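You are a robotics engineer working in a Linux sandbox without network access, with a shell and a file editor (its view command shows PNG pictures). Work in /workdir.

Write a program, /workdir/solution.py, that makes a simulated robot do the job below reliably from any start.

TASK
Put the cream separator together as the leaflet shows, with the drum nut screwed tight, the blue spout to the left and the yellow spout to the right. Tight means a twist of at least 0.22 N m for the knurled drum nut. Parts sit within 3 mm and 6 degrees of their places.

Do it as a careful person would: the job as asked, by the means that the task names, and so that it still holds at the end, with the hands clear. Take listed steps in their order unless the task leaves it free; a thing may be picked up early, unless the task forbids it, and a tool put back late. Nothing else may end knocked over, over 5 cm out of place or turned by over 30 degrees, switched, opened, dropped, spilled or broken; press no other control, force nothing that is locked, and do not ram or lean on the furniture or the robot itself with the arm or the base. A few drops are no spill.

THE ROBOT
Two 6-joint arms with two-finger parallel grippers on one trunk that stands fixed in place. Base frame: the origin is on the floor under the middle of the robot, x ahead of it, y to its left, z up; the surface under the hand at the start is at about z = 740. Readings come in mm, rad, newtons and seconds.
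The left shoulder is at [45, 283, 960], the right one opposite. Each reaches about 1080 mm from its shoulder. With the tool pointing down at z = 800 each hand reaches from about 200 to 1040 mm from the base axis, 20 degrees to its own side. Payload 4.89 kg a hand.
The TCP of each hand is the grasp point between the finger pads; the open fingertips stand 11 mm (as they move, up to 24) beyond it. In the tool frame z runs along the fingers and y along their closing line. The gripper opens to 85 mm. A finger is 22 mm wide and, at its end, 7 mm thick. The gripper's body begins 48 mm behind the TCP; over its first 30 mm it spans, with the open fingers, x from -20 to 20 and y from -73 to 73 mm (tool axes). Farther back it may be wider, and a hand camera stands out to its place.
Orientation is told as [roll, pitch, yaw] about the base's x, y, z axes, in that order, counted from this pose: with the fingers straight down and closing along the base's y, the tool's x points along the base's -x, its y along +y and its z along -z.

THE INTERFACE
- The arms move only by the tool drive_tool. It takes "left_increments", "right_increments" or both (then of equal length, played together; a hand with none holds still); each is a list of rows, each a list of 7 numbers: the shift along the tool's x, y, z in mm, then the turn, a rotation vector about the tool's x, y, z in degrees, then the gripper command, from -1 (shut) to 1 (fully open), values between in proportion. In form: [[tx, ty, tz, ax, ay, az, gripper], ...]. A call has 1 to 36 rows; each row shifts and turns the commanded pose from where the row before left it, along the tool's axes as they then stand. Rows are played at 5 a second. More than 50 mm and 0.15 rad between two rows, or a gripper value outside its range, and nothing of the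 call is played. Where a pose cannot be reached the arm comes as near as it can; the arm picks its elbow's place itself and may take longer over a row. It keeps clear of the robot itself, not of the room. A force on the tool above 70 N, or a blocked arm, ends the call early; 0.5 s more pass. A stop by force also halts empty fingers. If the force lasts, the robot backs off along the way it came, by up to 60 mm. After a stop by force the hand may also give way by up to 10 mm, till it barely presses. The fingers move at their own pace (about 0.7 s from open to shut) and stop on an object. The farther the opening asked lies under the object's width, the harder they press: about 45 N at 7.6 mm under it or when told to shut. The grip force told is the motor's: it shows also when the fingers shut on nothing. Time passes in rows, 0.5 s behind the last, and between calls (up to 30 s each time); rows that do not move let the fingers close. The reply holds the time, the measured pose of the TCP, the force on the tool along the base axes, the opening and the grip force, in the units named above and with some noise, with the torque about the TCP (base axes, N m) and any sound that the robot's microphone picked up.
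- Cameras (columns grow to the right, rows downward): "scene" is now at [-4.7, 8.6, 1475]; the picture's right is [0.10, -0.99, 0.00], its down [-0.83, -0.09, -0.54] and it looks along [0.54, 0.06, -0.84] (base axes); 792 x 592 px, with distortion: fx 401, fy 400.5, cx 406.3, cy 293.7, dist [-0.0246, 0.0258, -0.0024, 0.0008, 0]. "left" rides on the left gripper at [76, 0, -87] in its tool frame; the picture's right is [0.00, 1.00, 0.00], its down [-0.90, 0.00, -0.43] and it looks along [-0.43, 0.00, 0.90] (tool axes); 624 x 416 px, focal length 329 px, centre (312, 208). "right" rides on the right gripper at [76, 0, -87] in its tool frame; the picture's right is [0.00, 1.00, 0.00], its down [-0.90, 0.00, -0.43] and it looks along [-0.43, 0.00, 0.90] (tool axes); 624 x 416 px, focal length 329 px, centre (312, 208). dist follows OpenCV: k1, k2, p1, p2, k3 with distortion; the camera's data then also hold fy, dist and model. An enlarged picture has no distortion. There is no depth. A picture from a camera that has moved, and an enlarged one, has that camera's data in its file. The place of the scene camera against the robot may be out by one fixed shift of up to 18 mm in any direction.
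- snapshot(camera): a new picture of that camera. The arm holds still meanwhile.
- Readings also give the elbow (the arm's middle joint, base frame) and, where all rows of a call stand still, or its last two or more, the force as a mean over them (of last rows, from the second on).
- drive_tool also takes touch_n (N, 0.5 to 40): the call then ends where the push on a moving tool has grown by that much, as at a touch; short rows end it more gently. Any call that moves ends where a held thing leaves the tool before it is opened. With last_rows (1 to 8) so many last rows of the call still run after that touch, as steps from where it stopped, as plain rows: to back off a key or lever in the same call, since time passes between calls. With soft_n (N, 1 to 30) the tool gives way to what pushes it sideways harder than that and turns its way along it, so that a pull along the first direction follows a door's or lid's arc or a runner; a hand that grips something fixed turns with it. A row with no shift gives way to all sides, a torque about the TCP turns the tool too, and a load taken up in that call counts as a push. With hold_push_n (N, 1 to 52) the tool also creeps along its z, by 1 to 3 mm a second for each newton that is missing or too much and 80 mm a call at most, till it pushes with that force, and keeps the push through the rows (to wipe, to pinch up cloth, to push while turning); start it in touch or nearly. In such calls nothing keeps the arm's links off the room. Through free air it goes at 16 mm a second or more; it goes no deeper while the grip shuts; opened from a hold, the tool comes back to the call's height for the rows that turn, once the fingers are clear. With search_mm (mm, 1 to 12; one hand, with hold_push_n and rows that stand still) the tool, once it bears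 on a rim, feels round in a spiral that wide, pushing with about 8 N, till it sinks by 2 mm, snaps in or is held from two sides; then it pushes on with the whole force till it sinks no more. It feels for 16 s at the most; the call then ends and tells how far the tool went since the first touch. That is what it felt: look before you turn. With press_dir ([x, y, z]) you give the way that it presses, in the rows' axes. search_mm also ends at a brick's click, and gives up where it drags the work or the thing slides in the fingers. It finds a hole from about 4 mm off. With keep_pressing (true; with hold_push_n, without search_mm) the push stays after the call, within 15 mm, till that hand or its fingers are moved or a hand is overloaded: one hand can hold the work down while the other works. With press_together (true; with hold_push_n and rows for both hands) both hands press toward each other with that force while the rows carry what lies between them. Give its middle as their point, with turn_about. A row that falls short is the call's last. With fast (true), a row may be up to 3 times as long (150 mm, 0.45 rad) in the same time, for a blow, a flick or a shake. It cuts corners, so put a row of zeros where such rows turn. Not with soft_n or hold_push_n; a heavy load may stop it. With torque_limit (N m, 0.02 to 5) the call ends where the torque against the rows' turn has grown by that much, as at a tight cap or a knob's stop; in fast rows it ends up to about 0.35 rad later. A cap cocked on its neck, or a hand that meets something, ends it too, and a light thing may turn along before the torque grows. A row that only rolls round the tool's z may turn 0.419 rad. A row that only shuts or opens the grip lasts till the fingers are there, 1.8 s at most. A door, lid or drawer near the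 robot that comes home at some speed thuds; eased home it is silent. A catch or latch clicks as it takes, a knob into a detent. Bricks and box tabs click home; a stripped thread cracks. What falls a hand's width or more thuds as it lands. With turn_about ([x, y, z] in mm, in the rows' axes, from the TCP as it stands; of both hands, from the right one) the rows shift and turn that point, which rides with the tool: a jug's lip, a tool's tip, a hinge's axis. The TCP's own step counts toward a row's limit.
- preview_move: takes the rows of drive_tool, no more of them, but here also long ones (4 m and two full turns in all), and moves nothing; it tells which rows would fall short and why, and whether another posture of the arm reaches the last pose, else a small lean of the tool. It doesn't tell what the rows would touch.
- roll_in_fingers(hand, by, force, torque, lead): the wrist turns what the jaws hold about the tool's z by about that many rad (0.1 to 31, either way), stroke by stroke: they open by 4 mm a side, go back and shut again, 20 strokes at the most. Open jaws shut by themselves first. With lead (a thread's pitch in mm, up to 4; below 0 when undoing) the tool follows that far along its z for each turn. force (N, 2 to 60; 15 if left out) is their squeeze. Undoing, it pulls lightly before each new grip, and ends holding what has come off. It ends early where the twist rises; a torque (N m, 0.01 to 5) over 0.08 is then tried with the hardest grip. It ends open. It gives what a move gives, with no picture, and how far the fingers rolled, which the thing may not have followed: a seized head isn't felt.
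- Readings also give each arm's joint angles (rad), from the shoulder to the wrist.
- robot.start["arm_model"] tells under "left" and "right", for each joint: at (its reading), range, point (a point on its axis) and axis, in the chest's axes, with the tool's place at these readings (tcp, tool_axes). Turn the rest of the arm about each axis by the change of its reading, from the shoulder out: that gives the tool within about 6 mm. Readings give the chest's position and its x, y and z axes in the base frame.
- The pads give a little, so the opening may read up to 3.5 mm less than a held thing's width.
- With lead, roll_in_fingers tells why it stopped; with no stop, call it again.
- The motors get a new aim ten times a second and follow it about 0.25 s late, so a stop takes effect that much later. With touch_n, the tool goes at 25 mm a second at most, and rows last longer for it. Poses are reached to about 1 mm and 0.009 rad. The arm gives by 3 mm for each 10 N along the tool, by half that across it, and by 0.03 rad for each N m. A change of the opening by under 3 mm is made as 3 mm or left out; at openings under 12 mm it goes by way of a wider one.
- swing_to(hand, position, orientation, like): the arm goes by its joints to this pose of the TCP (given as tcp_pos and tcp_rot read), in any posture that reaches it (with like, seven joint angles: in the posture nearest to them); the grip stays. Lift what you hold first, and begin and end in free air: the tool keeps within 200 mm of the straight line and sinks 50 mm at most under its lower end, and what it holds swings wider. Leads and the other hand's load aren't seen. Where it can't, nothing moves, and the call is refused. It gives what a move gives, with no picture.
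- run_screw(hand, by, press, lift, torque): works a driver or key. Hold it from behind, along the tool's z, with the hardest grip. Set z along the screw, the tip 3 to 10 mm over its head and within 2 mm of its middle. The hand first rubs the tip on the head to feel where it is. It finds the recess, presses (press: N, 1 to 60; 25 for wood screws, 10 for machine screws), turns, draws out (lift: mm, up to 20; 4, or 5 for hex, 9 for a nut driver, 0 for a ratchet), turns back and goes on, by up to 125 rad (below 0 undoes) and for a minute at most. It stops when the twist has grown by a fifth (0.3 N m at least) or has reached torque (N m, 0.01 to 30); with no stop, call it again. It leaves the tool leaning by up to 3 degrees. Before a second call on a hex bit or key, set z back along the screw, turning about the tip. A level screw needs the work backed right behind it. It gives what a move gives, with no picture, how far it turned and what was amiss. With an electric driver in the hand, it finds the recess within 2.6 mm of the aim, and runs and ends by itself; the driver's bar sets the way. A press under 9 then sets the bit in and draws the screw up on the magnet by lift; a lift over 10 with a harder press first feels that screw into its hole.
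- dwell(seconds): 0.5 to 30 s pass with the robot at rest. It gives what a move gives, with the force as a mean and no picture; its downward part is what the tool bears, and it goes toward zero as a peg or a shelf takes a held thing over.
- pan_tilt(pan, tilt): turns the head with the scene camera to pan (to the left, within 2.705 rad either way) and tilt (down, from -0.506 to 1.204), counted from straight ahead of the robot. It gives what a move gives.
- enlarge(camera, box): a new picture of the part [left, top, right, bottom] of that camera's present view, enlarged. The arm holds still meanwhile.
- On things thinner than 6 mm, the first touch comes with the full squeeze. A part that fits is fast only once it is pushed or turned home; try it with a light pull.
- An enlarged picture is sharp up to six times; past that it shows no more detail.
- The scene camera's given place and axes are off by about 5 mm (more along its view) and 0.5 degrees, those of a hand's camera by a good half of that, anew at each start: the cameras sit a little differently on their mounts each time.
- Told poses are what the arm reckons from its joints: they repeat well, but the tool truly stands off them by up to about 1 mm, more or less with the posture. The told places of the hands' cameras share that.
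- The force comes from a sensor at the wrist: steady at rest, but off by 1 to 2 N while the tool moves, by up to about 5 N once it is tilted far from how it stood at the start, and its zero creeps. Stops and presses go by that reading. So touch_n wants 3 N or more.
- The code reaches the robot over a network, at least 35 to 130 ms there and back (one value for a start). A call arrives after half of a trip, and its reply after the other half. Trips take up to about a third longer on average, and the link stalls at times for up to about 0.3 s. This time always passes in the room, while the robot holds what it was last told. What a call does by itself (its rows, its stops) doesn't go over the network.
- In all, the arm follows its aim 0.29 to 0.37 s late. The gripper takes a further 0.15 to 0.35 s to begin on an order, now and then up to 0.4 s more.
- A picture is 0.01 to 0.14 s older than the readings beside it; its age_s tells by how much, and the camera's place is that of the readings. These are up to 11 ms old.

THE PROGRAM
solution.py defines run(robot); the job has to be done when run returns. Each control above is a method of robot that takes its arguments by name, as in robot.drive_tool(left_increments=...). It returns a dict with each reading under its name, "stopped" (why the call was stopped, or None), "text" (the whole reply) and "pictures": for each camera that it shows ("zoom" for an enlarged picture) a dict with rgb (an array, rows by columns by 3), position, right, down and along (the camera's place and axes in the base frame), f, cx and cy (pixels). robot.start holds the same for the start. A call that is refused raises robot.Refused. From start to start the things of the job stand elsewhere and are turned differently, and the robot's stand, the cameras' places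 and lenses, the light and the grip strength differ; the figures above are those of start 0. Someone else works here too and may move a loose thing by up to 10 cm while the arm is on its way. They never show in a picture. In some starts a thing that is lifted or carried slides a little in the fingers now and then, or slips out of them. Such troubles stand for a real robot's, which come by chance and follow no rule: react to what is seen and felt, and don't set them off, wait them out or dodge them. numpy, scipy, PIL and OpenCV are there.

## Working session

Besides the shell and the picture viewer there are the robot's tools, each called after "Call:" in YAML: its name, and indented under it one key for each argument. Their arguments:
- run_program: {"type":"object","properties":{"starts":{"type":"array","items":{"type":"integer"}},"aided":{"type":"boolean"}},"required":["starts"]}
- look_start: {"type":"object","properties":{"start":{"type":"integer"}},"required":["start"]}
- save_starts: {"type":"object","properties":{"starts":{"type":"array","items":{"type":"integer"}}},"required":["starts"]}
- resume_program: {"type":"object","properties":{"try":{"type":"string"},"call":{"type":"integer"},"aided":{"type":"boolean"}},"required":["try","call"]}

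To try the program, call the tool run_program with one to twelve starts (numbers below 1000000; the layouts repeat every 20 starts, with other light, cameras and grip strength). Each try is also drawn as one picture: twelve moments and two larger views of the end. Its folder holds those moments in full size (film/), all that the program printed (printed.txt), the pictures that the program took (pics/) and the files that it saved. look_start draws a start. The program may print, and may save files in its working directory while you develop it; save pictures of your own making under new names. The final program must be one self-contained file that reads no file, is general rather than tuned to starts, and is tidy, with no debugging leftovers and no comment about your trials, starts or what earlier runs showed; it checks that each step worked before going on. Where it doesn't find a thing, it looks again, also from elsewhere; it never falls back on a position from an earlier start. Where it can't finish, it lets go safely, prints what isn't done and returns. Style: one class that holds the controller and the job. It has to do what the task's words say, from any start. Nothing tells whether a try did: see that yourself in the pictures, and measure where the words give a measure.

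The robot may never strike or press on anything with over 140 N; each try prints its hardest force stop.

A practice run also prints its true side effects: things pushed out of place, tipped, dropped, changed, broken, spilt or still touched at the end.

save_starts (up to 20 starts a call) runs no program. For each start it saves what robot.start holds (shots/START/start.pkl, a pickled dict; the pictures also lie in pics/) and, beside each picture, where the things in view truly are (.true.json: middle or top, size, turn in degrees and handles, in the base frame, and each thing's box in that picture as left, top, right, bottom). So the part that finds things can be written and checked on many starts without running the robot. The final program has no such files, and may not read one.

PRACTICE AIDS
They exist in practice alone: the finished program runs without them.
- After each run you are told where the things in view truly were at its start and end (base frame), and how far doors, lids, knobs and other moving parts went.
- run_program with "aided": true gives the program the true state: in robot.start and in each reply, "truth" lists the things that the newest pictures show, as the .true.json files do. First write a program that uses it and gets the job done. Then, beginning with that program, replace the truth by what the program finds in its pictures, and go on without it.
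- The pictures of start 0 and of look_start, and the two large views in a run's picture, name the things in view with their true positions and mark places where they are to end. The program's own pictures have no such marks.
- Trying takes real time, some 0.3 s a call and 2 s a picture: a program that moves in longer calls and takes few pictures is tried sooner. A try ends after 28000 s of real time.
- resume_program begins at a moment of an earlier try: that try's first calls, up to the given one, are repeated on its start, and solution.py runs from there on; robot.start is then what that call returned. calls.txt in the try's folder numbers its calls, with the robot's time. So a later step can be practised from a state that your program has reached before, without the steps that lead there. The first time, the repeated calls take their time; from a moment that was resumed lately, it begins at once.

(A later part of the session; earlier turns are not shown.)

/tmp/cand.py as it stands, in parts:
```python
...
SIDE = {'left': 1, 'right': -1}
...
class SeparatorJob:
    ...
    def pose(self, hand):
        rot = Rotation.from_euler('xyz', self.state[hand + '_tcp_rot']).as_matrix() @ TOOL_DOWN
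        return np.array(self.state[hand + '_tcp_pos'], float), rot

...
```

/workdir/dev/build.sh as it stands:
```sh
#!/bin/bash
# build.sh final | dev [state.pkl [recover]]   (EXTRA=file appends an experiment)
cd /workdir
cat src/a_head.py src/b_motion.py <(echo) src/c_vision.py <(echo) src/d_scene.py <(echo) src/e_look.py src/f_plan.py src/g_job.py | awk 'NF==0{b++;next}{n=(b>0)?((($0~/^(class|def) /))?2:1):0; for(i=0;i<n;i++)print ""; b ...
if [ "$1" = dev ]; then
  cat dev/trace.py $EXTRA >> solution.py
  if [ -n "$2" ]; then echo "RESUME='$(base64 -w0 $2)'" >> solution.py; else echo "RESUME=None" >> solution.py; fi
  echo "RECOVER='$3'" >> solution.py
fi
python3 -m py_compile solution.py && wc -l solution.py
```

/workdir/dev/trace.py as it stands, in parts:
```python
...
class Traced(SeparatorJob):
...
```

```bash
cd /workdir; cat src/g_job.py; cat dev/trace.py
```

```text
    # ------------------------------------------------------------------ handling

    def holding(self):
        width = self.hold.width
        return abs(self.state[self.hand + '_width'] - width) < min(3.5, width / 2)

    def take(self, name):
        """Picks a part up to seat it; where needed it first rights it or makes room for it."""
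        for _ in range(10):
            things = sorted((t for t in self.loose if t.name == name), key=self.off_axis)
            if not things:
                raise RuntimeError(f'the {name} was not found')
            middle = self.middle(things[0])
            nearest = sorted(self.loose, key=lambda other: self.distance(other, middle))
            blocking = [other for other in nearest
                        if other.name != name and self.distance(other, middle) < 130][:2]
            options = ([(thing, self.plan_seating) for thing in things]
                       + [(thing, self.plan_shift) for thing in things + blocking])
            for thing, planner in options:
                way = planner(thing)
                if way:
                    break
            else:
                raise RuntimeError(f'there is no room to take the {name}')
            if self.pick(thing, way):
                if planner == self.plan_seating:
                    return
                self.set_down()
        raise RuntimeError(f'the {name} could not be gripped')

    def pick(self, thing, way):
        """Looks at a part from close by and lifts it. If that fails, it finds out where it is."""
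        hand = self.hand
        self.travel(hand, *self.approach(thing, way)[0], way.hold.opening)
        seen = self.locate(thing)
        if seen is None:
            self.search(thing)
            return False
        changed = np.linalg.norm(seen.pos - thing.pos) > 7
        thing.pos, thing.rot = seen.pos, seen.rot
        if changed:
            return False
        if not self.clasp(thing, way):
            self.missed.append(way.rot)
            self.search(thing)
            return False
        self.missed = []
        self.forget(thing)
        if thing.name == 'nut' and self.astray(thing):
            self.unscrew()
        self.move({hand: self.escape(self.aim[hand], way, 25)}, 15)
        return True

    def clasp(self, thing, way):
        """Goes down on a part and grips it; comes back up if it isn't between the fingers."""
        hand, poses = self.hand, self.approach(thing, way)
        pos, rot = poses[-1]
        self.hold = way.hold
        self.move({hand: poses[1:3]}, 30)
        touched = self.feel(hand, pos, rot, gentle=6)
        if self.pose(hand)[0][2] < pos[2] + 2.5:
            if touched:
                self.move({hand: [(self.aim[hand][0] + 0.7 * UP, rot)]})
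            held = self.in_tool(thing, self.pose(hand))
            if self.gauge(held, NEAR).match > 0.35:
                self.grip(hand, 0)
                if self.holding():
                    held.pos[1] = way.hold.pos[1]
                    self.load = held
                    return True
                self.grip(hand, way.hold.opening)
        self.move({hand: poses[2::-1]}, 30)
        return False

    def gauge(self, held, *plays):
        """A part's pose in the tool frame from a picture, with as many plays as it takes."""
        view = self.look_at(self.carried(held, self.pose(self.hand)), 8)
        tips = view.tool[0] + self.tip(self.hold.width) * view.tool[1][:, 2], view.tool[1]
        best = Record(**vars(self.carried(held, view.tool)), match=-1)
        for play in plays:
            seen = self.fit(held.name, [view], best.pos, best.rot, play, tips, not self.hold.usual)
            best = seen if seen.match > best.match + 0.05 else best
            if best.match > 0.85:
                break
        # The base always shows a notch, a spout its tube only on the camera's side of the hand.
        marked = held.name == 'base' or 'spout' in held.name and held.rot[0, 0] > 0
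        rot = self.aligned(best, view, 15) if marked and self.hold.usual else None
        if rot is not None and self.between(rot, best.rot) > 1.2:
            best.rot = rot
        return Record(**vars(self.in_tool(best, view.tool)), match=best.match)

    def lower(self):
        """Carries the held part over the separator and feels it down onto its seat."""
        hand, name, hold = self.hand, self.load.name, self.hold
        firm = (1, 0.6, 1, 0, 0, 0) if hold.usual and not hold.side else (1.5, 1, 1.5, 2.5, 2.5, 2)
        slid = np.add(firm, (2, 0, 3, 1, 4, 0))
        rise = self.top() + 16 - self.seats(name)[0].pos[2]
        release = self.onto_seat(hand, self.load, hold, self.yaw(self.aim[hand][1]))
        if release is None:
            raise RuntimeError(f'there is no room to seat the {name}')
        pos, rot = release
        self.travel(hand, pos + rise * UP, rot)
        for twist in (0, 0, 1.5, -1.5, 3, -3) if name == 'base' else (0, 0, 0):
            held = self.gauge(self.load, firm, slid, slid + (0, 0, 5, 0, 0, 0), slid)
            if not self.holding() or held.match < 0.3:
                raise RuntimeError(f'the {name} has slipped')
            self.load = held
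            pos, rot = min((self.holding_at(held, seat) for seat in self.seats(name)),
                           key=lambda pose: abs(self.yaw(pose[1]) - self.yaw(rot)))
            rot = self.turn('z', twist) @ rot
            self.move({hand: [(pos + (rise - 8) * UP, rot)]})
            # The palm meets the spindle before the lowest discs are down; they slide the rest.
            end = max(pos[2], self.top() - 48) if name == 'disc' else pos[2]
            touched = self.feel(hand, np.r_[pos[:2], end - 7], rot, gentle=16,
                                soft_n=2.5 + self.lean(rot @ TOOL_DOWN) / 8)
            spare = {'seal': 7, 'nut': NUT_TRAVEL + 2}.get(name, 3)
            if not self.holding() or touched and self.pose(hand)[0][2] < end + spare:
                return
            self.move({hand: [(pos + rise * UP, rot)]}, 15)
        raise RuntimeError(f'the {name} does not go onto its seat')

    def roll(self, **arguments):
        stopped = self.call('roll_in_fingers', hand=self.hand, force=15, **arguments)['stopped']
        self.aim[self.hand] = self.pose(self.hand)
        return stopped or ''

    def unwind(self):
        """Brings a wrist that has rolled round to the back toward the front again."""
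        joints, (pos, rot) = self.state[self.hand + '_joint angles'], self.aim[self.hand]
        yaw = SIDE[self.hand] * np.degrees(joints[6] - joints[0])
        if abs(yaw) > 140:
            angles = -np.sign(yaw) * np.arange(8, 90, 8)
            self.drive({self.hand: [(pos, self.turn('z', angle) @ rot) for angle in angles]})

    def over_seat(self):
        """How high the held part is over its seat."""
        part = self.carried(self.load, self.pose(self.hand))
        return part.pos[2] - self.seats(part.name)[0].pos[2]

    def tighten(self):
        """Screws the nut down until it resists with the torque asked."""
        if self.holding() and self.over_seat() < NUT_TRAVEL / 2:
            # Upside down, the nut slides over the thread. It is turned over on the table.
            pos, rot = self.aim[self.hand]
            self.move({self.hand: [(pos + 35 * UP, rot)]}, 15)
            self.set_down()
            self.loose[-1] = self.overturned(self.loose[-1])
            raise RuntimeError('the nut is upside down')
        for _ in range(4):
            stopped = self.roll(by=9.0, torque=NUT_TORQUE, lead=2.0)
            if stopped:
                break
        self.tight = 'torque asked' in stopped
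        self.unwind()

    def weight(self):
        return -self.call('dwell', seconds=0.5)[self.hand + '_wrist_force'][2]

    def unscrew(self):
        """Turns the nut to the top of its thread without a pull, and tries whether it is free."""
        hand, self.tight = self.hand, False
        foot, travel = self.aim[hand][0], max(NUT_TRAVEL - self.over_seat(), 0)
        for stroke in range(8):
            pos = foot + min(0.9 * stroke, travel) * UP
            self.grip(hand, self.hold.release)
            self.move({hand: [(pos, self.tool(-80))]})
            tare = self.weight()
            self.grip(hand, 0)
            self.move({hand: [(pos + 0.9 * UP, self.tool(80))]})
        self.move({hand: [(pos + 6 * UP, self.tool(80))]})
        if self.weight() > tare + 3.3 or not self.holding():
            self.move({hand: [(pos, self.tool(80))]})
            self.let_go()
            raise RuntimeError('the nut does not come off')

    def let_go(self):
        """Opens the fingers and draws them out and up."""
        hand, part = self.hand, self.carried(self.load, self.aim[self.hand])
        self.load = None
        if 'spout' in part.name:
            # A spout is freed of the hand's push first, so that it settles by its own weight.
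            self.move({hand: [(self.aim[hand][0] + 1.5 * UP, self.aim[hand][1])]})
        self.grip(hand, self.hold.release)
        pos, rot = self.aim[hand]
        out = rot @ self.hold.entry
        slow = self.path(self.aim[hand], [(pos + out * 10 / np.linalg.norm(out), rot)], 5)
        pos = pos + out
        height = max(self.top(), part.pos[2] + max(self.size(part.name)), pos[2] - 20) + 40
        self.move({hand: slow + [(pos, rot), (np.r_[pos[:2], height], rot)]}, 25)

    def set_down(self):
        """Leaves the held part on a free spot of the table."""
        hand = self.hand
        release = self.onto_table(hand, self.load, self.hold, self.yaw(self.aim[hand][1]))
        if release is None:
            raise RuntimeError(f'there is no room to put the {self.load.name} down')
        pos, rot = release
        self.travel(hand, pos + 25 * UP, rot)
        self.feel(hand, pos - 6 * UP, rot, gentle=16)
        part = self.carried(self.load, self.pose(hand))
        self.let_go()
        if self.lean(part.rot) < 70:
            part.pos[2], part.rot = TABLE, self.turn('z', self.heading(part.rot))
        self.loose.append(part)

    def empty_hand(self):
        """Ends a grip safely, wherever it stands."""
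        if self.load and self.holding():
            try:
                if not self.landing(self.hold):
                    raise RuntimeError(f'the {self.load.name} cannot be stood on the table')
                self.set_down()
            except RuntimeError:
                if self.load and self.holding():
                    pos, rot = self.aim[self.hand]
                    self.feel(self.hand, np.r_[pos[:2], TABLE], rot)
        if self.load:
            self.let_go()

    # ------------------------------------------------------------------ checking

    def inspect(self, name, yaw):
        """A part's pose on the separator, from a picture taken above it, or None."""
        seat = self.seats(name)[0]
        radius, height = self.size(name)
        above = max(self.top(), seat.pos[2] + height) + 40 + 1.1 * radius
        self.use(self.hand)
        self.travel(self.hand, np.r_[seat.pos[:2], above], self.tool(yaw), 85)
        view = self.look_at(seat, 12)
        close = (1.5, 1.5, 1.5, 1.5, 1.5, 0)
        seen = self.fit(name, [view], seat.pos, seat.rot, close)
        wide = self.fit(name, [view], seat.pos + 3 * UP, seat.rot, (4, 4, 5, 6, 6, 0),
                        windows=(6.0, 4.0, 2.0, 1.2, 0.8))
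        seen = wide if wide.match > seen.match + 0.08 else seen
        least = SEATS[name].shows
        if name == self.stack[-1].name:
            below = self.fit(name, [view], seat.pos - DISC_PITCH * UP, LEVEL, close)
            least = max(least, below.match)
        steel = PARTS[name].tints[0][2] == 'steel'
        if seen.match * (1 if steel else self.likeness(name, view, seen.pos, seen.rot)) < least:
            return None
        askew = 0
        if PARTS[name].bar:
            rot = self.aligned(seen, view)
            seen.rot = seen.rot if rot is None else rot
            period = 180 if name == 'base' else 360
            askew = 90 if rot is None else self.between(rot, seat.rot, period)
        off, seen.off = seen.pos - seat.pos, seen.pos[:2] - self.axis[self.hand]
        seen.seated = (np.hypot(*off[:2]) < (5 if name == 'float' else 2.7) and abs(off[2]) < 2.7
                       and askew < 3.5 and self.lean(seen.rot) < SEATS[name].lean
                       and (name != 'nut' or self.tight))
        return seen

    def confirm(self, name):
        """Looks for a part on its seat, also from other sides, and notes it if it is there."""
        first = 0 if 'spout' in name else np.clip(self.yaw(self.aim[self.hand][1]), -45, 45)
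        sightings = []
        for yaw in (first, first + 70, first - 70):
            seen = self.inspect(name, yaw)
            if seen and seen.seated and all(seen.match > s.match - 0.1 for s in sightings):
                seen.pos[2] = self.seats(name)[0].pos[2]
                self.stack.append(seen)
                return True
            sightings += [seen] if seen else []
        if len(sightings) > 1:
            self.loose.append(max(sightings, key=lambda seen: seen.match))
        return False

    # ------------------------------------------------------------------ the job

    def face_motor(self):
        """Turns the motor's label to the front, pushing its lugs round with open fingers."""
        hand, motor = self.hand, self.stack[0]
        for _ in range(8):
            # The lugs look the same after half a turn, so one push goes a sixth at the most.
            facing = self.heading(motor.rot)
            angle = np.clip(self.wrap(-90 - facing), -60, 60)
            if abs(angle) < 3.5:
                return
            sense = np.sign(angle)
            sweep = angle + 17 * sense
            first = self.wrap(facing + 90 - 35 * sense + sweep / 2, 180) - sweep / 2
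            pos = motor.pos + (SEATS['base'].height + 0.7 + self.tip(73)) * UP
            self.travel(hand, pos + 50 * UP, self.tool(first), 73)
            self.feel(hand, pos, self.tool(first), gentle=8)
            seen = self.fit('motor', [self.look(hand)], motor.pos, LEVEL, (1.5, 1.5, 1, 0, 0, 0))
            if seen.match > 0.3 and self.pose(hand)[0][2] < pos[2] + 3:
                pos = np.r_[pos[:2], self.aim[hand][0][2]]
                yaws = np.r_[np.linspace(first, first + sweep, int(abs(sweep) / 5) + 2),
                             first + sweep - 5 * sense * np.arange(4)]
                self.drive({hand: [(pos, self.tool(yaw)) for yaw in yaws]})
                facing += angle
            self.move({hand: [(pos + 50 * UP, self.aim[hand][1])]}, 20)
            self.measure_motor(facing)
        raise RuntimeError('the motor could not be turned to the front')

    def prepare(self):
        """Finds the motor and the parts, and turns the motor to the front."""
        for shift in SURVEY_SHIFTS:
            try:
                self.take_stock(self.find_motor(shift))
                return self.face_motor()
            except RuntimeError as error:
                print(f'Trouble: {error}.')
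        raise RuntimeError('the motor could not be made ready')

    def install(self, name):
        """Fits a part and checks that it sits in its place."""
        self.take(name)
        self.lower()
        if name == 'nut':
            self.tighten()
        self.let_go()
        if not self.confirm(name):
            raise RuntimeError(f'the {name} is not on its seat')

    def recover(self):
        """After a mishap, finds out anew where the parts are and how far the separator stands."""
        self.empty_hand()
        built, self.mistaken = len(self.stack), []
        self.take_stock()
        if len(self.stack) > built or any(map(self.astray, self.loose)):
            return
        if built == 1:
            self.measure_motor(self.heading(self.stack[0].rot))
            self.face_motor()
        elif not self.confirm(self.stack.pop().name):
            self.take_stock()

    def build(self):
        """Fits all parts in the leaflet's order; what goes wrong is put right and tried again."""
        self.prepare()
        mishaps = []
        while self.to_fit():
            try:
                if mishaps and not mishaps[-1].mended:
                    self.recover()
                    mishaps[-1].mended = True
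                else:
                    self.install(self.to_fit()[0])
            except RuntimeError as error:
                print(f'Trouble: {error}.')
                mishaps.append(Record(step=len(self.stack), mended=False))
                if sum(mishap.step == len(self.stack) for mishap in mishaps) > 8:
                    raise

    def assemble(self):
        try:
            self.build()
            print('The separator is assembled.')
        except Exception as error:
            print(f'Stopped: {error}. Not fitted: {", ".join(self.to_fit())}.')
        try:
            self.empty_hand()
            for hand in SIDE:
                self.park(hand)
        except RuntimeError as error:
            print(f'The hands could not be drawn back: {error}.')


def run(robot):
    SeparatorJob(robot).assemble()


# ---- development tracing (not part of the final program)
import pickle as _pk, time as _tm, traceback as _tb
from PIL import Image as _Im
np.set_printoptions(suppress=True, precision=1, linewidth=200)
_NM={'separator motor':'motor','drum base':'base','rubber seal':'seal','cone disc':'disc','parting disc':'parting disc','drum hood':'hood','skim milk spout':'blue spout','cream spout':'yellow spout','float chamber':'chamber','float':'float','milk bowl':'bowl','milk stopper':'stopper','knurled drum nut':'nut'}
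def _f(x):
    if isinstance(x,Record) and hasattr(x,'hold'): return f"<way yaw{SeparatorJob.yaw(x.rot):.0f} lean{SeparatorJob.lean(x.rot@TOOL_DOWN):.0f} hold t{x.hold.tilt} w{x.hold.width} {'usual' if x.hold.usual else x.hold.pos} out{np.linalg.norm(x.out):.0f}>"
    if isinstance(x,Record) and hasattr(x,'pos'):
        s=f"<{x.name} {np.round(x.pos,1)} h{SeparatorJob.heading(x.rot):.1f} l{SeparatorJob.lean(x.rot):.1f}"
        return s+(f" m{x.match:.2f}>" if hasattr(x,'match') else '>')
    if isinstance(x,Record): return '<view>'
    if isinstance(x,(list,tuple)): return '['+', '.join(map(_f,x))+']' if not(len(x) and isinstance(x[0],Record) and hasattr(x[0],'image')) else '<views>'
    if isinstance(x,np.ndarray) and x.shape==(3,3): return f'R(yaw{SeparatorJob.yaw(x):.0f} lean{SeparatorJob.lean(x@TOOL_DOWN):.0f})'
    if isinstance(x,np.ndarray): return str(np.round(x,1))
    if isinstance(x,float): return f'{x:.2f}'
    return str(x)[:70]
class Traced(SeparatorJob):
    n=0; pics=0; ctx=[]; truth=None; last_pic=None
    def build(self):
        try: SeparatorJob.build(self)
        except Exception as e:
            if not isinstance(e,(RuntimeError,TimeoutError)) and 'end of exp' not in str(e): _tb.print_exc(file=__import__('sys').stdout)
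            raise
    def say(self,*a):
        line=' '.join([f"[{self.state['clock']:.0f}s c{self.n}]",*map(str,a)])
        open('log.txt','a').write(line+'\n')
        if any(k in line for k in('heard','  search','set_down','] end')) or 'STOP' in line and 'torque asked' not in line: print(line[:120])
    def call(self,control,**k):
        r=super().call(control,**k); self.n+=1
        if r.get('truth') is not None: self.truth=r['truth']
        if control!='preview_move':
            heard=[l for l in r['text'].split('\n') if l.startswith('heard')]
            if heard: self.say('   ',heard)
            if r.get('stopped') and 'as was asked' not in r['stopped']: self.say('   STOP',r['stopped'][:150])
        elif 'every row is in reach' not in r: self.say('   preview',r['text'][:200].replace('\n',' '))
        if control=='roll_in_fingers': self.say('   roll',r.get('fingers rolled'),r.get('strokes'),self.pose(k['hand'])[0],'yaw',round(self.yaw(self.pose(k['hand'])[1])),np.round(self.state[k['hand']+'_joint angles'],2))
        return r
    def make_view(self,hand,picture,tcp,width):
        self.pics+=1; tag=f"v{self.pics:03d}_{self.ctx[-1] if self.ctx else ''}".replace(' ','-'); self.last_pic=tag
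        p={k:v for k,v in picture.items() if k!='rgb'}
        p.update(hand=hand,tcp=(tcp,self.pose(hand)[1]),width=width,truth=self.truth,offsets=self.offsets[hand],cloth=self.cloth,load=self.load and vars(self.load),stack=[vars(t) for t in self.stack],loose=[vars(t) for t in self.loose],table=self.edges_of_table,leaflet=self.leaflet,board=self.board)
        _pk.dump(p,open(tag+'.pkl','wb')); _Im.fromarray(picture['rgb']).save(tag+'.png')
        return super().make_view(hand,picture,tcp,width)
    def true(self,thing):
        c=[t for t in self.truth or [] if _NM.get(t['name'])==thing.name]
        if not c: return ''
        mid=thing.pos+thing.rot@[29*('spout' in thing.name),0,self.size(thing.name)[1]/2]
        t=min(c,key=lambda t:np.linalg.norm(np.array(t['centre'])-mid))
        return f"| true-est {np.round(np.array(t['centre'])-mid,1)} yaw{t['yaw']} tilt{t['tilt']}"
    def save_state(self):
        d={k:v for k,v in vars(self).items() if k not in('robot','state','truth') and not callable(v)}
        def plain(v):
            if isinstance(v,Record): return {'__rec':{k:plain(x) for k,x in vars(v).items()}}
            if isinstance(v,list): return [plain(x) for x in v]
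            return v
        _pk.dump({k:plain(v) for k,v in d.items()},open(f'state_c{self.n:04d}.pkl','wb'))
    def feel(self,hand,pos,rot,*a,**k):
        r=super().feel(hand,pos,rot,*a,**k)
        self.say('  feel','touch' if r else 'free',f"at {self.pose(hand)[0]} vs goal {self.pose(hand)[0]-pos} F{self.state[hand+'_wrist_force']} w{self.state[hand+'_width']}")
        return r
    def restore(self):
        def rec(v):
            if isinstance(v,dict) and '__rec' in v: return Record(**{k:rec(x) for k,x in v['__rec'].items()})
            if isinstance(v,list): return [rec(x) for x in v]
            return v
        import base64
        vars(self).update({k:rec(v) for k,v in _pk.loads(base64.b64decode(RESUME)).items()})
        self.robot.start.setdefault('pictures',{})
        for h in SIDE: self.robot.start['pictures'].setdefault(h,{'f':self.__dict__.get('f0',{}).get(h,328.6)})
def _wrap(name):
    def method(self,*a,**k):
        what=next((x.name if isinstance(x,Record) else x for x in a if isinstance(x,Record) and hasattr(x,'name') or isinstance(x,str) and x in PARTS),self.load.name if self.load else '')
        if name in('install','recover'): self.say('=====',name,what); self.save_state()
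        self.ctx.append(name+'_'+what); t=_tm.process_time()
        try: r=getattr(SeparatorJob,name)(self,*a,**k)
        except Exception as e:
            if not hasattr(e,'told'): self.say(name,'RAISED',repr(e)[:200]); e.told=1
            raise
        finally: self.ctx.pop()
        extra=''
        if name in('locate','inspect','recognise'): extra=(self.true(r) if r else '')+' '+str(self.last_pic)+(' NOTSEATED' if name=='inspect' and not(r and r.seated) else '')
        if name=='gauge':
            before=a[0]; extra=f'm{r.match:.2f} d_in_tool {np.round(r.pos-before.pos,1)} {np.round(np.degrees(Rotation.from_matrix(r.rot@before.rot.T).as_rotvec()),1)} '+self.true(self.carried(r,self.pose(self.hand)))+' '+self.last_pic
            self.say('  gauge',extra); return r
        if name=='locate': a=()
        if name.startswith('plan'): extra=self.hand
        if name=='take_stock': extra=' '.join(f'{t.name[:4]}({t.pos[0]:.0f},{t.pos[1]:.0f}){getattr(t,"match",0):.2f}' for t in self.loose)+f' leaflet {np.array(self.leaflet)} table {np.array(self.edges_of_table)}'; a=()
        if name in('find_motor','face_motor','measure_motor'): extra=_f(self.stack[0])+self.true(self.stack[0])+str(self.axis)
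        if name not in('install','take','survey','recover'): self.say(' ',name,_f(list(a)) if a else '','->',_f(r),extra,f'cpu{_tm.process_time()-t:.1f}' if _tm.process_time()-t>2 else '')
        return r
    setattr(Traced,name,method)
for _n in 'install recover take plan_seating plan_shift locate search gauge inspect grip find_motor take_stock face_motor survey calibrate set_down measure_motor examine recognise verify'.split(): _wrap(_n)
def run(robot):
    if 'left_tcp_pos' not in robot.start: robot.start.update(robot.dwell(seconds=0.5))
    job=Traced(robot)
    try:
        if RESUME: job.restore(); job.prepare=(job.recover if RECOVER else lambda: None)
        else: job.f0={h:robot.start['pictures'][h]['f'] for h in SIDE}
        job.assemble()
    except Exception: _tb.print_exc(file=__import__('sys').stdout)
    job.say('end')
```

```bash
cd /workdir; cat src/e_look.py; ls runs/044_start1024 | head; cat runs/044_start1024/printed.txt; sed -n 95,150p runs/044_start1024/calls.txt | cut -c1-140
```

```text
    # ------------------------------------------------------------------ looking

    def look(self, hand, target=None, radius=0.0):
        """A hand's view, enlarged round a point if one is given."""
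        if self.state['clock'] > TIME_ALLOWED:
            raise TimeoutError('the search for a way on takes too long')
        pos, rot = self.pose(hand)
        if target is None:
            picture = self.call('snapshot', camera=hand)['pictures'][hand]
        else:
            local = ((target - pos) @ rot - CAMERA_PLACE) @ CAMERA_AXES
            scale = self.robot.start['pictures'][hand]['f'] / local[2]
            half = int(np.clip(radius * scale / 2, 18, PICTURE[1] / 4)) * np.array([3, 2])
            middle = np.clip(np.round(PICTURE / 2 + local[:2] * scale), half, PICTURE - half)
            box = np.r_[middle - half, middle + half].astype(int).tolist()
            picture = self.call('enlarge', camera=hand, box=box)['pictures']['zoom']
        return self.make_view(hand, picture, pos, self.state[hand + '_width'])

    def look_at(self, thing, margin):
        radius, height = self.size(thing.name)
        if 'spout' in thing.name:
            radius = PARTS[thing.name].bar[-1][0]
        return self.look(self.hand, self.middle(thing), max(radius, 0.45 * height) * 1.1 + margin)

    def visit(self, target, distance, yaw=0.0, tilt=0.0, aside=0.0):
        """Aims the working hand's camera at a point, from farther if need be. Tells if it could."""
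        hand, rot = self.hand, self.tool(yaw, tilt)
        self.use(hand)
        for extra in (0, 40, 80, 130):
            pose = target - rot @ (CAMERA_PLACE + CAMERA_AXES @ [aside, 0, distance + extra]), rot
            if (self.clearance(hand, [pose], 85, self.stack + self.loose) > 10
                    and self.reachable(hand, [pose])):
                self.travel(hand, *pose, 85)
                return True
        return False

    def top(self):
        """The height of the separator as far as it is built."""
        return max((t.pos[2] + self.size(t.name)[1] for t in self.stack), default=TABLE)

    def to_fit(self):
        return ORDER[max(len(self.stack) - 1, 0):]

    def missing(self):
        """The names of the parts that are neither fitted nor found."""
        return list((Counter(self.to_fit()) - Counter(t.name for t in self.loose)).elements())

    def overhead(self):
        """A height at which a hand clears everything, also a part that sits astray."""
        return max(1070, self.top() + self.size(self.to_fit()[0])[1] + 60)

    def survey(self, shift):
        """Views of the whole table, taken by both hands from above."""
        height = self.overhead()
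        self.move({hand: [(np.r_[pos[:2], height], rot)] for hand, (pos, rot) in self.aim.items()})
        self.opening = {hand: 85.0 for hand in SIDE}
        views = []
        for x, y in ((430, 210), (690, 210), (690, -50), (430, -50)):
            self.move({hand: [(np.array([x - abs(shift) / 2, y + shift + 270 * side, height]),
                               self.tool(0, -20))] for hand, side in SIDE.items()})
            views += [self.look(hand) for hand in SIDE]
        return views

    def calibrate_hand(self, hand):
        """Calibrates a hand's camera on the motor. Gives the views and the motor's place."""
        self.use(hand)
        motor, views = self.stack[0], []
        rim = motor.pos + self.size('motor')[1] * UP
        for stand in STANDS:
            if len(views) < 4 and self.visit(rim, *stand):
                views.append(self.look(hand, rim, 85))
        if len(views) < 3 or not self.visit(rim, 140):
            raise RuntimeError(f'the {hand} hand does not reach the motor')
        views.append(self.look(hand, rim, 85))
        self.offsets[hand], place, misfit = self.calibrate(views, motor.pos)
        if misfit > 0.3:
            raise RuntimeError('the pictures of the motor disagree')
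        self.axis[hand] = self.fit('motor', views[-1:], place, LEVEL, NEAR).pos[:2]
        return views, place

    def find_motor(self, shift):
        """Finds the table, the leaflet and the motor, and calibrates. Gives the survey's views."""
        self.offsets = {hand: np.zeros(6) for hand in SIDE}
        self.loose = []
        views = self.survey(shift)
        for hand in SIDE:
            self.cloth[hand] = self.table_colour([view for view in views if view.hand == hand])
        self.stack = self.identify(views, ['motor'], [])
        if not self.stack:
            raise RuntimeError('the motor was not found')
        self.edges_of_table = self.trace_table(views)
        self.leaflet = self.trace_leaflet(views)
        (left, place), (right, other) = [self.calibrate_hand(hand) for hand in SIDE]
        motor = self.stack[0]
        motor.pos, motor.off = (place + other) / 2, np.zeros(2)
        turns = [rot for rot in (self.aligned(motor, v) for v in left + right) if rot is not None]
        if not turns or np.linalg.norm(place - other) > 4:
            raise RuntimeError('the motor could not be measured')
        for view in views:
            self.mount(view, self.offsets[view.hand])
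        motor.rot = min(turns, key=lambda rot: sum(self.between(rot, turn, 180) for turn in turns))
        motor.rot = self.label_side(motor, views + left + right)
        return views

    def measure_motor(self, facing):
        """Looks anew where the empty motor stands; facing is about where it should face."""
        hand, motor = self.hand, self.stack[0]
        for distance, reach in ((340, 125), (140, 12)):
            rim = motor.pos + self.size('motor')[1] * UP
            self.visit(rim, distance)
            view = self.look(hand, rim, 75 + reach)
            places = self.candidates('motor', view, motor.pos, LEVEL, reach, distance / 300)
            motor.pos = places[0][1]
        seen = self.fit('motor', [view], motor.pos, LEVEL, NEAR)
        rot = self.aligned(seen, view)
        if rot is None or seen.match < 0.4:
            raise RuntimeError('the motor is lost')
        moved = seen.pos[:2] - self.axis[hand]
        self.axis = {side: axis + moved for side, axis in self.axis.items()}
        motor.pos = np.r_[self.axis[hand], TABLE]
        motor.rot = self.turn('z', facing + self.wrap(self.heading(rot) - facing, 180))

    def take_stock(self, views=None):
        """Finds all parts that are still to be fitted, looking again for any that it misses."""
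        self.loose = [thing for thing in self.loose if not self.standing(thing)]
        for shift in SURVEY_SHIFTS:
            views = views or self.survey(shift)
            self.leaflet = self.trace_leaflet(views)
            found = self.identify(views, self.missing(), self.stack + self.loose)
            self.loose += found
            for thing in found:
                if thing.match < 1:
                    self.verify(thing)
            self.board = self.board or [thing.pos[:2] for thing in self.loose
                                        if thing.name in ('seal', 'stopper')]
            if self.to_fit()[0] in self.missing():
                self.confirm(self.to_fit()[0])
            for name in self.missing():
                spots = [*self.suspects(name, views)]
                spots += [np.r_[self.stack[0].pos[:2], self.top() - down] for down in (0, 75)]
                any(self.examine(name, spot + 0.7 * min(self.size(name)) * UP) for spot in spots)
            if self.leaflet and not self.missing():
                break
            views = None

    def verify(self, thing):
        """Takes a closer look at a doubtful find, and forgets it if it is not what it seemed."""
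        self.hand = self.hand_for(thing.pos)
        if self.visit(self.middle(thing), 190) and not self.locate(thing):
            self.forget(thing)
            self.mistaken.append(thing)

    @staticmethod
    def hand_for(point):
        return 'left' if point[1] > 40 else 'right'

    def examine(self, name, point):
        """Looks from several sides for a part that lies anyhow near a point; notes it if found."""
        self.hand = self.hand_for(point)
        views = []
        for yaw, tilt in ((0, -20), (-70, 5), (70, 5), (0, 5), (-120, 0), (120, 0), (0, 25)):
            if len(views) < 3 and self.visit(point, 230, yaw, tilt):
                views.append(self.look(self.hand, point, 0.6 * max(self.size(name)) + 55))
        seen = self.recognise(name, views, point) if len(views) > 1 else None
        self.loose += [seen] if seen else []
        return seen is not None

    def standing(self, thing):
        """Whether a part stands upright in one of its usual ways."""
        rests = PARTS[thing.name].rests
        return self.lean(thing.rot) < 3 and any(abs(thing.pos[2] - TABLE - r) < 2 for r in rests)

    def locate(self, thing):
        """A loose part's pose from a close picture, or None if it isn't there."""
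        if thing.name == 'nut' and self.lean(thing.rot) > 170:
            seen = self.locate(self.overturned(thing))
            return seen and self.overturned(seen)
        name, view = thing.name, self.look_at(thing, 15)
        if self.standing(thing):
            fits = []
            for rest in PARTS[name].rests:
                pos = np.r_[thing.pos[:2], TABLE + rest]
                pos = self.candidates(name, view, pos, LEVEL, 16, 0.5)[0][1]
                fits.append(self.fit(name, [view], pos, self.turn('z', self.heading(thing.rot)),
                                     (2, 2, 0.5, 0, 0, 0)))
            seen = max(fits, key=lambda fit: fit.match)
        else:
            seen = self.fit(name, [view], thing.pos, thing.rot, (2.5, 2.5, 0.7, 1.2, 1.2, 1.2),
                            (self.middle(thing), LEVEL), self.lean(thing.rot) > 25)
        if seen.match < 0.45:
            return None
        if PARTS[name].bar and self.lean(seen.rot) < 25:
            rot = self.aligned(seen, view)
            if rot is not None and (name == 'base' or self.between(rot, thing.rot) < 8):
                seen.rot = rot
        return seen

    def between(self, rot, other, period=360):
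        return abs(self.wrap(self.heading(rot) - self.heading(other), period))

    def forget(self, thing):
        self.loose = [other for other in self.loose if other is not thing]

    def search(self, thing):
        """Looks for a part that is not as it seemed: nearby, closely, then all over the table."""
        self.forget(thing)
        self.visit(thing.pos * [1, 1, 0] + TABLE * UP, self.overhead() - 650, 0, -15)
        found = self.identify([self.look(self.hand)], [thing.name], self.stack + self.loose)
        if found and 8 < np.linalg.norm(found[0].pos - thing.pos) < 150:
            self.loose += found
        elif not self.examine(thing.name, self.middle(thing)):
            self.mistaken.append(thing)
            self.take_stock()

calls.txt
film
film.png
pics
printed.txt
solution.py
Trouble: stopped in row 7 (left hand): the held thing left the tool; the commanded pose is now the measured one.
Trouble: stopped in row 6 (left hand): the held thing left the tool; the commanded pose is now the measured one.
Trouble: the seal could not be gripped.
Trouble: the seal could not be gripped.
Trouble: stopped in row 5 (left hand): the held thing left the tool; the commanded pose is now the measured one.
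Trouble: the seal could not be gripped.
Trouble: the seal could not be gripped.
Stopped: the seal could not be gripped. Not fitted: seal, disc, disc, disc, disc, disc, disc, parting disc, hood, nut, blue spout, yellow spout, chamber, float, bowl, stopper.
95 156.3 s drive_tool
96 157.6 s drive_tool
97 159.8 s drive_tool
98 162.0 s drive_tool
99 162.0 s enlarge
100 162.3 s preview_move
101 167.4 s drive_tool
102 167.5 s enlarge
103 169.6 s drive_tool
104 171.5 s drive_tool
105 171.6 s enlarge
106 173.0 s drive_tool
107 174.7 s drive_tool
108 176.4 s drive_tool
109 177.8 s drive_tool
110 179.7 s drive_tool
111 181.2 s drive_tool
112 184.0 s drive_tool
113 184.0 s snapshot
114 184.1 s snapshot
115 186.2 s drive_tool
116 186.3 s snapshot
117 186.3 s snapshot
118 188.6 s drive_tool
119 188.7 s snapshot
120 188.7 s snapshot
121 190.9 s drive_tool
122 190.9 s snapshot
123 191.0 s snapshot
124 204.4 s drive_tool
125 204.4 s preview_move
126 207.2 s drive_tool
127 207.2 s enlarge
128 210.4 s drive_tool
129 210.4 s enlarge
130 210.7 s preview_move
131 216.4 s drive_tool
132 216.4 s enlarge
133 217.1 s preview_move
134 221.6 s drive_tool
135 221.7 s snapshot
136 221.9 s preview_move
137 224.2 s drive_tool
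138 224.2 s enlarge
139 224.3 s preview_move
140 228.1 s drive_tool
141 228.1 s enlarge
142 228.2 s preview_move
143 232.9 s drive_tool
144 232.9 s enlarge
145 247.3 s preview_move
146 249.8 s drive_tool
147 249.9 s enlarge
148 251.7 s drive_tool
149 254.0 s drive_tool
150 254.1 s enlarge
```

```bash
cd /workdir; dev/build.sh dev; ls runs/044_start1023; ls dev
```

```text
1854 solution.py
calls.txt
film
film.png
pics
printed.txt
solution.py
build.sh
cal0.pkl
cal1.pkl
drop.py
e1.py
e2.py
e3.py
e4.py
e5.py
e6.py
e7.py
e8.py
ed.py
geo.py
lib0.py
mont.py
refine.py
sum.py
t1.py
t10.py
t11.py
t12.py
t2.py
t20.py
t21.py
t22.py
t23.py
t24.py
t25.py
t26.py
t27.py
t28.py
t29.py
t3.py
t30.py
t31.py
t32.py
t33.py
t34.py
t35.py
t36.py
t37.py
t38.py
t39.py
t4.py
t40.py
t41.py
t42.py
t43.py
t44.py
t45.py
t46.py
t5.py
t6.py
t7.py
t8.py
t9.py
tip.py
trace.py
vlib.py
x_blue.py
x_blue2.py
x_blue3.py
x_blue4.py
x_nut.py
```

Call:
run_program:
  starts: [1024]
  aided: true

```text
start 1024: the program ran to its end; ended at 771 s after 390 calls; force stops 0; side effects: none; picture: runs/045_start1024/film.png
truly, at the start (base frame, mm): separator motor middle [565.0, 153.0, 792.0], turned -91.0 degrees; drum base middle [390.0, -16.0, 799.0], turned -93.0 degrees; rubber seal middle [388.0, 208.0, 759.0], turned -84.0 degrees; cone disc middle [704.0, 70.0, 753.0], turned 121.0 degrees; cone disc middle [532.0, -10.0, 753.0], turned 118.0 degrees; cone disc middle [562.0, -117.0, 753.0], turned -179.0 degrees; cone disc middle [744.0, 182.0, 753.0], turned 67.0 degrees; cone disc middle [643.0, -42.0, 753.0], turned 4.0 degrees; cone disc middle [675.0, -152.0, 753.0], turned -14.0 degrees; parting disc middle [658.0, -314.0, 755.0], turned -88.0 degrees; drum hood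 middle [556.0, -310.0, 786.0], turned -162.0 degrees; skim milk spout middle [407.0, 511.0, 777.0], turned 89.0 degrees; cream spout middle [393.0, -201.0, 763.0], turned -92.0 degrees; float chamber middle [603.0, 369.0, 771.0], turned -89.0 degrees; float middle [493.0, 286.0, 752.0], turned -106.0 degrees; milk bowl middle [642.0, 593.0, 781.0], turned -9.0 degrees
truly, at the end (base frame, mm): separator motor middle [565.0, 153.0, 792.0], turned -91.0 degrees; skim milk spout middle [565.0, 181.0, 875.0], turned 90.0 degrees; cream spout middle [565.0, 123.0, 907.0], turned -90.0 degrees; float chamber middle [564.0, 152.0, 941.0], turned -89.0 degrees; float middle [565.0, 152.0, 953.0], turned -122.0 degrees; milk bowl middle [564.0, 153.0, 1005.0], turned -6.0 degrees; milk stopper middle [564.0, 153.0, 1023.0], turned -84.0 degrees; drying board middle [384.0, 239.0, 751.0], turned -84.0 degrees
[385s c219]    STOP stopped in row 5 (right hand): the held thing left the tool; the commanded pose is now the measured 
Trouble: stopped in row 5 (right hand): the held thing left the tool; the commanded pose is now the measured one.
[681s c336]    STOP stopped in row 7 (left hand): the held thing left the tool; the commanded pose is now the measured o
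Trouble: stopped in row 7 (left hand): the held thing left the tool; the commanded pose is now the measured one.
The separator is assembled.
[771s c390] end
```

```bash
cd /workdir; ls runs/045_start1024/state_* | head -5; head -40 runs/045_start1024/log.txt | cut -c1-220; sed -n 60,112p runs/044_start1024/calls.txt | tr '\n' ';' | cut -c1-2500
```

```text
runs/045_start1024/state_c0049.pkl
runs/045_start1024/state_c0065.pkl
runs/045_start1024/state_c0081.pkl
runs/045_start1024/state_c0097.pkl
runs/045_start1024/state_c0113.pkl
[34s c29]   calibrate [<views>, [567.2 148.  740. ]] -> [[ 0.   4.4  1.5  2.8 -4.4 -1.6], [564.7 152.5 740. ], 0.19]  
[59s c45]   calibrate [<views>, [567.2 148.  740. ]] -> [[-3.1 -0.   7.   0.9  4.2 -0.9], [565.1 152.7 740. ], 0.11]  cpu2.0
[59s c45]   find_motor [0] -> <views> <motor [564.9 152.6 740. ] h-91.1 l0.0 m1.28>| true-est [0.1 0.4 0. ] yaw-91.0 tilt0{'left': array([564.8, 152.6]), 'right': array([565.3, 152.7])} cpu7.1
[82s c49]   locate  -> <stopper [378.5 294.3 745.6] h0.0 l0.0 m1.14>  v019_locate_stopper 
[82s c49]   verify [<stopper [377.7 294.9 746. ] h0.0 l0.0 m0.99>] -> None  
[82s c49]   take_stock  -> None seal(387,208)1.39 disc(563,-117)1.36 yell(395,-172)1.35 hood(557,-311)1.35 disc(531,-11)1.35 disc(642,-42)1.35 disc(674,-152)1.32 blue(406,482)1.31 cham(603,368)1.31 nut(403,112)1.29 disc(
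[82s c49]   face_motor  -> None <motor [564.9 152.6 740. ] h-91.1 l0.0 m1.28>| true-est [0.1 0.4 0. ] yaw-91.0 tilt0{'left': array([564.8, 152.6]), 'right': array([565.3, 152.7])} 
[82s c49] ===== install base
[82s c50]   plan_seating [<base [389.7 -15.6 740. ] h0.0 l0.0 m1.06>] -> <way yaw-0 lean0 hold t0 w24 usual out0> left 
[85s c52]   locate  -> <base [390.3 -15.9 740.6] h86.8 l0.0 m1.02> | true-est [-0.3 -0.1 -1.1] yaw-93.0 tilt0 v020_locate_base 
[90s c54]   feel free at [390.5 -15.9 848.1] vs goal [ 0.2 -0.  -0.6] F[0.9, 0.0, 1.2] w46.4
[90s c55]   gauge m1.01 d_in_tool [0.  0.3 1.1] [ 0. -0. -0.] | true-est [-0.2 -0.4  0.1] yaw-93.0 tilt0 v021_gauge_base
[92s c56]   grip [left, 0] -> 23.90  
[97s c59]   gauge m1.04 d_in_tool [0.1 0.  0.9] [-0. -0. -0.] | true-est [0.1 0.6 0.8] yaw-91.0 tilt0 v022_gauge_base
[102s c61]   feel touch at [565.7 152.4 922.1] vs goal [0.5 0.  6.6] F[-0.2, 0.1, -0.5] w23.9
[103s c62]   grip [left, 42] -> 42.00  
[107s c65]   inspect [base, 2.46] -> <base [565.  152.3 814.8] h-91.2 l0.1 m1.02> | true-est [ 0.  -0.4 -1.3] yaw-91.0 tilt0 v023_inspect_base 
[107s c65] ===== install seal
[107s c66]   plan_seating [<seal [387.2 207.9 756. ] h0.0 l0.0 m1.39>] -> <way yaw-45 lean50 hold t-50 w5.5 usual out0> left 
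[112s c68]   locate  -> <seal [387.7 207.3 756.4] h0.0 l0.0 m0.92> | true-est [ 0.3  0.7 -0.4] yaw-84.0 tilt0 v024_locate_seal 
[116s c70]   feel free at [370.7 173.8 781.2] vs goal [-0.1 -0.1  0.1] F[0.0, -0.5, 2.1] w17.2
[116s c71]   gauge m0.94 d_in_tool [-0.4  0.1  0.6] [ 0. -0. -0.] | true-est [0.3 0.4 0.3] yaw-84.0 tilt0 v025_gauge_seal
[118s c72]   grip [left, 0] -> 5.70  
[123s c75]   gauge m0.94 d_in_tool [-2.1 -0.7 -2.7] [-3.   2.   1.2] | true-est [-0.1  1.5 -0.9] yaw-59.0 tilt0 v026_gauge_seal
[131s c77]   feel touch at [565.  118.  850.2] vs goal [-0.   0.9  9.7] F[2.2, 0.9, 4.1] w5.7
[132s c78]   grip [left, 13] -> 12.80  
[137s c81]   inspect [seal, -11.88] -> <seal [564.9 153.9 822.9] h0.0 l0.1 m0.70> | true-est [ 0.1  0.1 -0.9] yaw-56.0 tilt0 v027_inspect_seal 
[137s c81] ===== install disc
[137s c82]   plan_seating [<disc [702.3  68.7 740. ] h0.0 l0.0 m1.26>] -> <way yaw-0 lean0 hold t0 w30.5 usual out0> left 
[142s c84]   locate  -> <disc [703.5  69.8 739.9] h0.0 l0.0 m0.92> | true-est [ 0.5  0.2 -0.4] yaw121.0 tilt0 v028_locate_disc 
[146s c86]   feel free at [703.4  69.4 783.8] vs goal [-0.1 -0.4 -0.3] F[0.0, -0.2, 1.3] w48.3
[146s c87]   gauge m0.95 d_in_tool [-0.2  0.1  0.4] [ 0. -0. -0.] | true-est [ 0.4  0.1 -0. ] yaw121.0 tilt0 v029_gauge_disc
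[148s c88]   grip [left, 0] -> 30.90  
[154s c91]   gauge m0.93 d_in_tool [-0.3  0.2  0.5] [-0. -0. -0.] | true-est [-0.2  0.1 -0.1] yaw121.0 tilt0 v030_gauge_disc
[161s c93]   feel touch at [565.4 151.7 884.9] vs goal [ 0.8 -0.6  6.9] F[0.3, -0.4, 2.2] w30.9
[162s c94]   grip [left, 42] -> 42.00  
[166s c97]   inspect [disc, 0.17] -> <disc [565.7 152.  826.3] h0.0 l0.3 m0.71> | true-est [-0.6 -0.1  0.2] yaw121.0 tilt0 v031_inspect_disc 
[166s c97] ===== install disc
[166s c98]   plan_seating [<disc [531.3 -10.8 740. ] h0.0 l0.0 m1.35>] -> <way yaw-0 lean0 hold t0 w30.5 usual out0> left 
[171s c100]   locate  -> <disc [531.5 -10.2 740.1] h0.0 l0.0 m0.89> | true-est [ 0.5  0.2 -0.6] yaw118.0 tilt0 v032_locate_disc 
60 100.8 s drive_tool;61 102.1 s drive_tool;62 105.0 s drive_tool;63 105.0 s snapshot;64 105.1 s snapshot;65 107.3 s drive_tool;66 107.3 s snapshot;67 107.4 s snapshot;68 109.5 s drive_tool;69 109.6 s snapshot;70 109.6 s snapshot;71 111.8 s drive_tool;72 111.8 s snapshot;73 111.9 s snapshot;74 129.1 s drive_tool;75 129.1 s preview_move;76 131.9 s drive_tool;77 131.9 s enlarge;78 132.0 s preview_move;79 135.2 s drive_tool;80 135.2 s enlarge;81 135.3 s preview_move;82 137.9 s drive_tool;83 137.9 s enlarge;84 138.1 s preview_move;85 140.6 s drive_tool;86 140.7 s enlarge;87 142.5 s drive_tool;88 145.4 s drive_tool;89 145.5 s enlarge;90 147.1 s drive_tool;91 148.8 s drive_tool;92 151.8 s drive_tool;93 151.8 s enlarge;94 153.0 s drive_tool;95 156.3 s drive_tool;96 157.6 s drive_tool;97 159.8 s drive_tool;98 162.0 s drive_tool;99 162.0 s enlarge;100 162.3 s preview_move;101 167.4 s drive_tool;102 167.5 s enlarge;103 169.6 s drive_tool;104 171.5 s drive_tool;105 171.6 s enlarge;106 173.0 s drive_tool;107 174.7 s drive_tool;108 176.4 s drive_tool;109 177.8 s drive_tool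;110 179.7 s drive_tool;111 181.2 s drive_tool;112 184.0 s drive_tool;
```

View /workdir/runs/045_start1024/film.png

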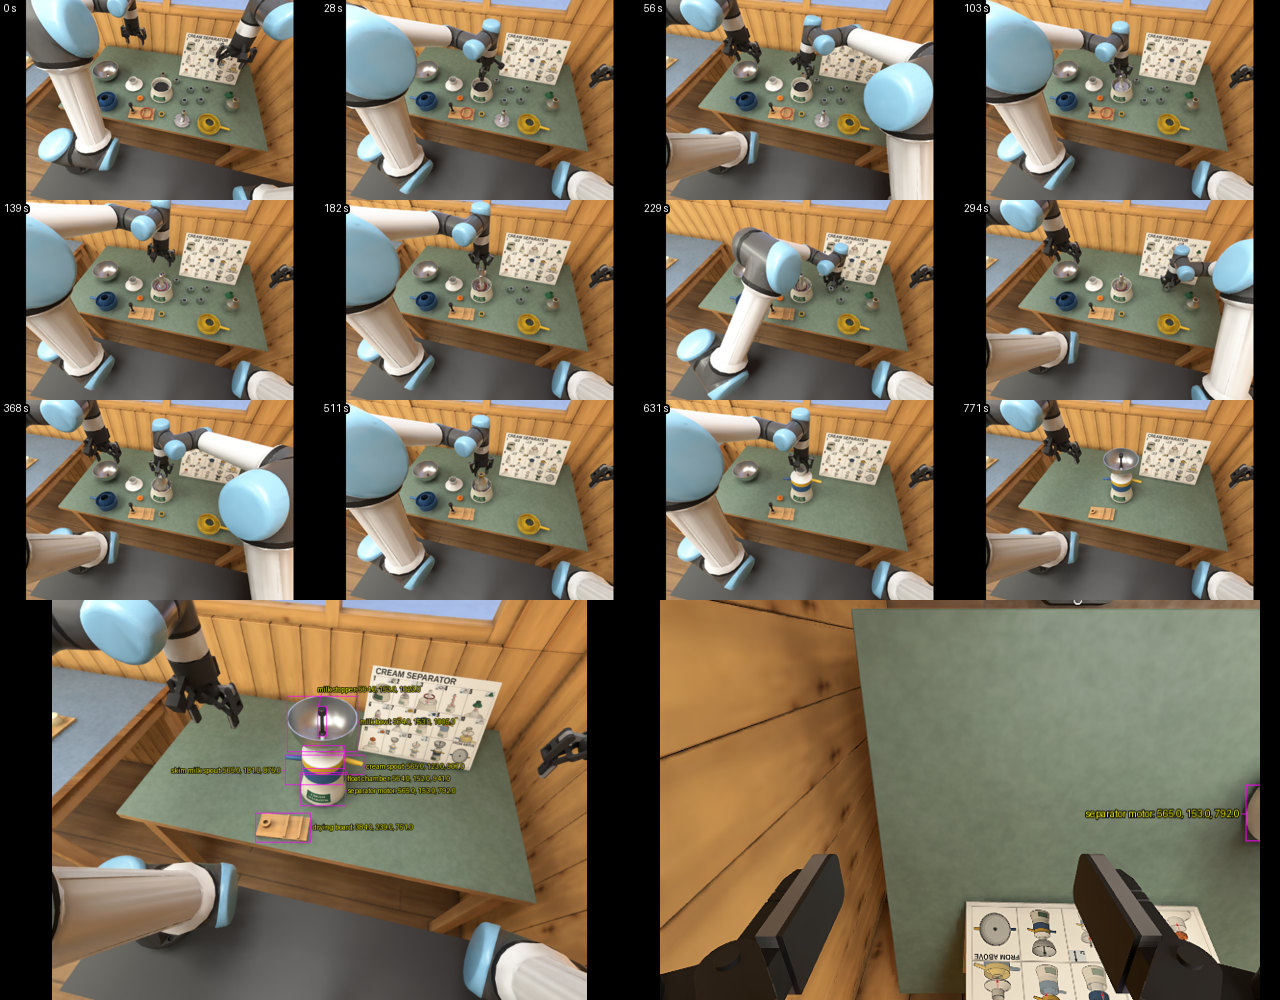

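```bash
cd /workdir; cat > dev/x_reaim.py <<'E'
_old_restore=Traced.restore
def _restore(self):
    _old_restore(self)
    self.aim={h:self.pose(h) for h in SIDE}
    self.opening={h:max(self.state[h+'_width'],17.0) for h in SIDE}
    self.missed=[]; self.load=None
Traced.restore=_restore
E
EXTRA=dev/x_reaim.py dev/build.sh dev runs/045_start1024/state_c0065.pkl recover
```

```text
1861 solution.py
```

Call:
resume_program:
  try: "044_start1024"
  call: 111
  aided: true

```text
start 1024: the program ran to its end; ended at 186 s after 3 calls; force stops 0; side effects: none; picture: runs/046_start1024/film.png
truly, at the start (base frame, mm): separator motor middle [565.0, 153.0, 792.0], turned -91.0 degrees; drum base middle [390.0, -16.0, 799.0], turned -93.0 degrees; rubber seal middle [388.0, 208.0, 759.0], turned -84.0 degrees; cone disc middle [704.0, 70.0, 753.0], turned 121.0 degrees; cone disc middle [532.0, -10.0, 753.0], turned 118.0 degrees; cone disc middle [562.0, -117.0, 753.0], turned -179.0 degrees; cone disc middle [744.0, 182.0, 753.0], turned 67.0 degrees; cone disc middle [643.0, -42.0, 753.0], turned 4.0 degrees; cone disc middle [675.0, -152.0, 753.0], turned -14.0 degrees; parting disc middle [658.0, -314.0, 755.0], turned -88.0 degrees; drum hood middle [556.0, -310.0, 786.0], turned -162.0 degrees; skim milk spout middle [407.0, 511.0, 777.0], turned 89.0 degrees; cream spout middle [393.0, -201.0, 763.0], turned -92.0 degrees; float chamber middle [603.0, 369.0, 771.0], turned -89.0 degrees; float middle [493.0, 286.0, 752.0], turned -106.0 degrees; milk bowl middle [642.0, 593.0, 781.0], turned -9.0 degrees
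truly, at the end (base frame, mm): separator motor middle [565.0, 153.0, 792.0], turned -91.0 degrees; drum base middle [565.0, 152.0, 873.0], turned -91.0 degrees; rubber seal middle [406.0, 178.0, 752.0], turned -83.0 degrees; cone disc middle [704.0, 70.0, 753.0], turned 121.0 degrees; cone disc middle [532.0, -10.0, 753.0], turned 118.0 degrees; cone disc middle [562.0, -117.0, 753.0], turned -179.0 degrees; cone disc middle [744.0, 182.0, 753.0], turned 67.0 degrees; cone disc middle [643.0, -42.0, 753.0], turned 4.0 degrees; cone disc middle [675.0, -152.0, 753.0], turned -14.0 degrees; parting disc middle [658.0, -314.0, 755.0], turned -88.0 degrees; drum hood middle [556.0, -310.0, 786.0], turned -162.0 degrees; skim milk spout middle [407.0, 511.0, 777.0], turned 89.0 degrees; cream spout middle [393.0, -201.0, 763.0], turned -92.0 degrees; float chamber middle [603.0, 369.0, 771.0], turned -89.0 degrees; float middle [493.0, 286.0, 752.0], turned -106.0 degrees; milk bowl middle [642.0, 593.0, 781.0], turned -9.0 degrees
Stopped: drive_tool was refused (1.0070588235294116 is not a number from -1 to 1). Not fitted: seal, disc, disc, disc, disc, disc, disc, parting disc, hood, nut, blue spout, yellow spout, chamber, float, bowl, stopper.
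[186s c67] end
```

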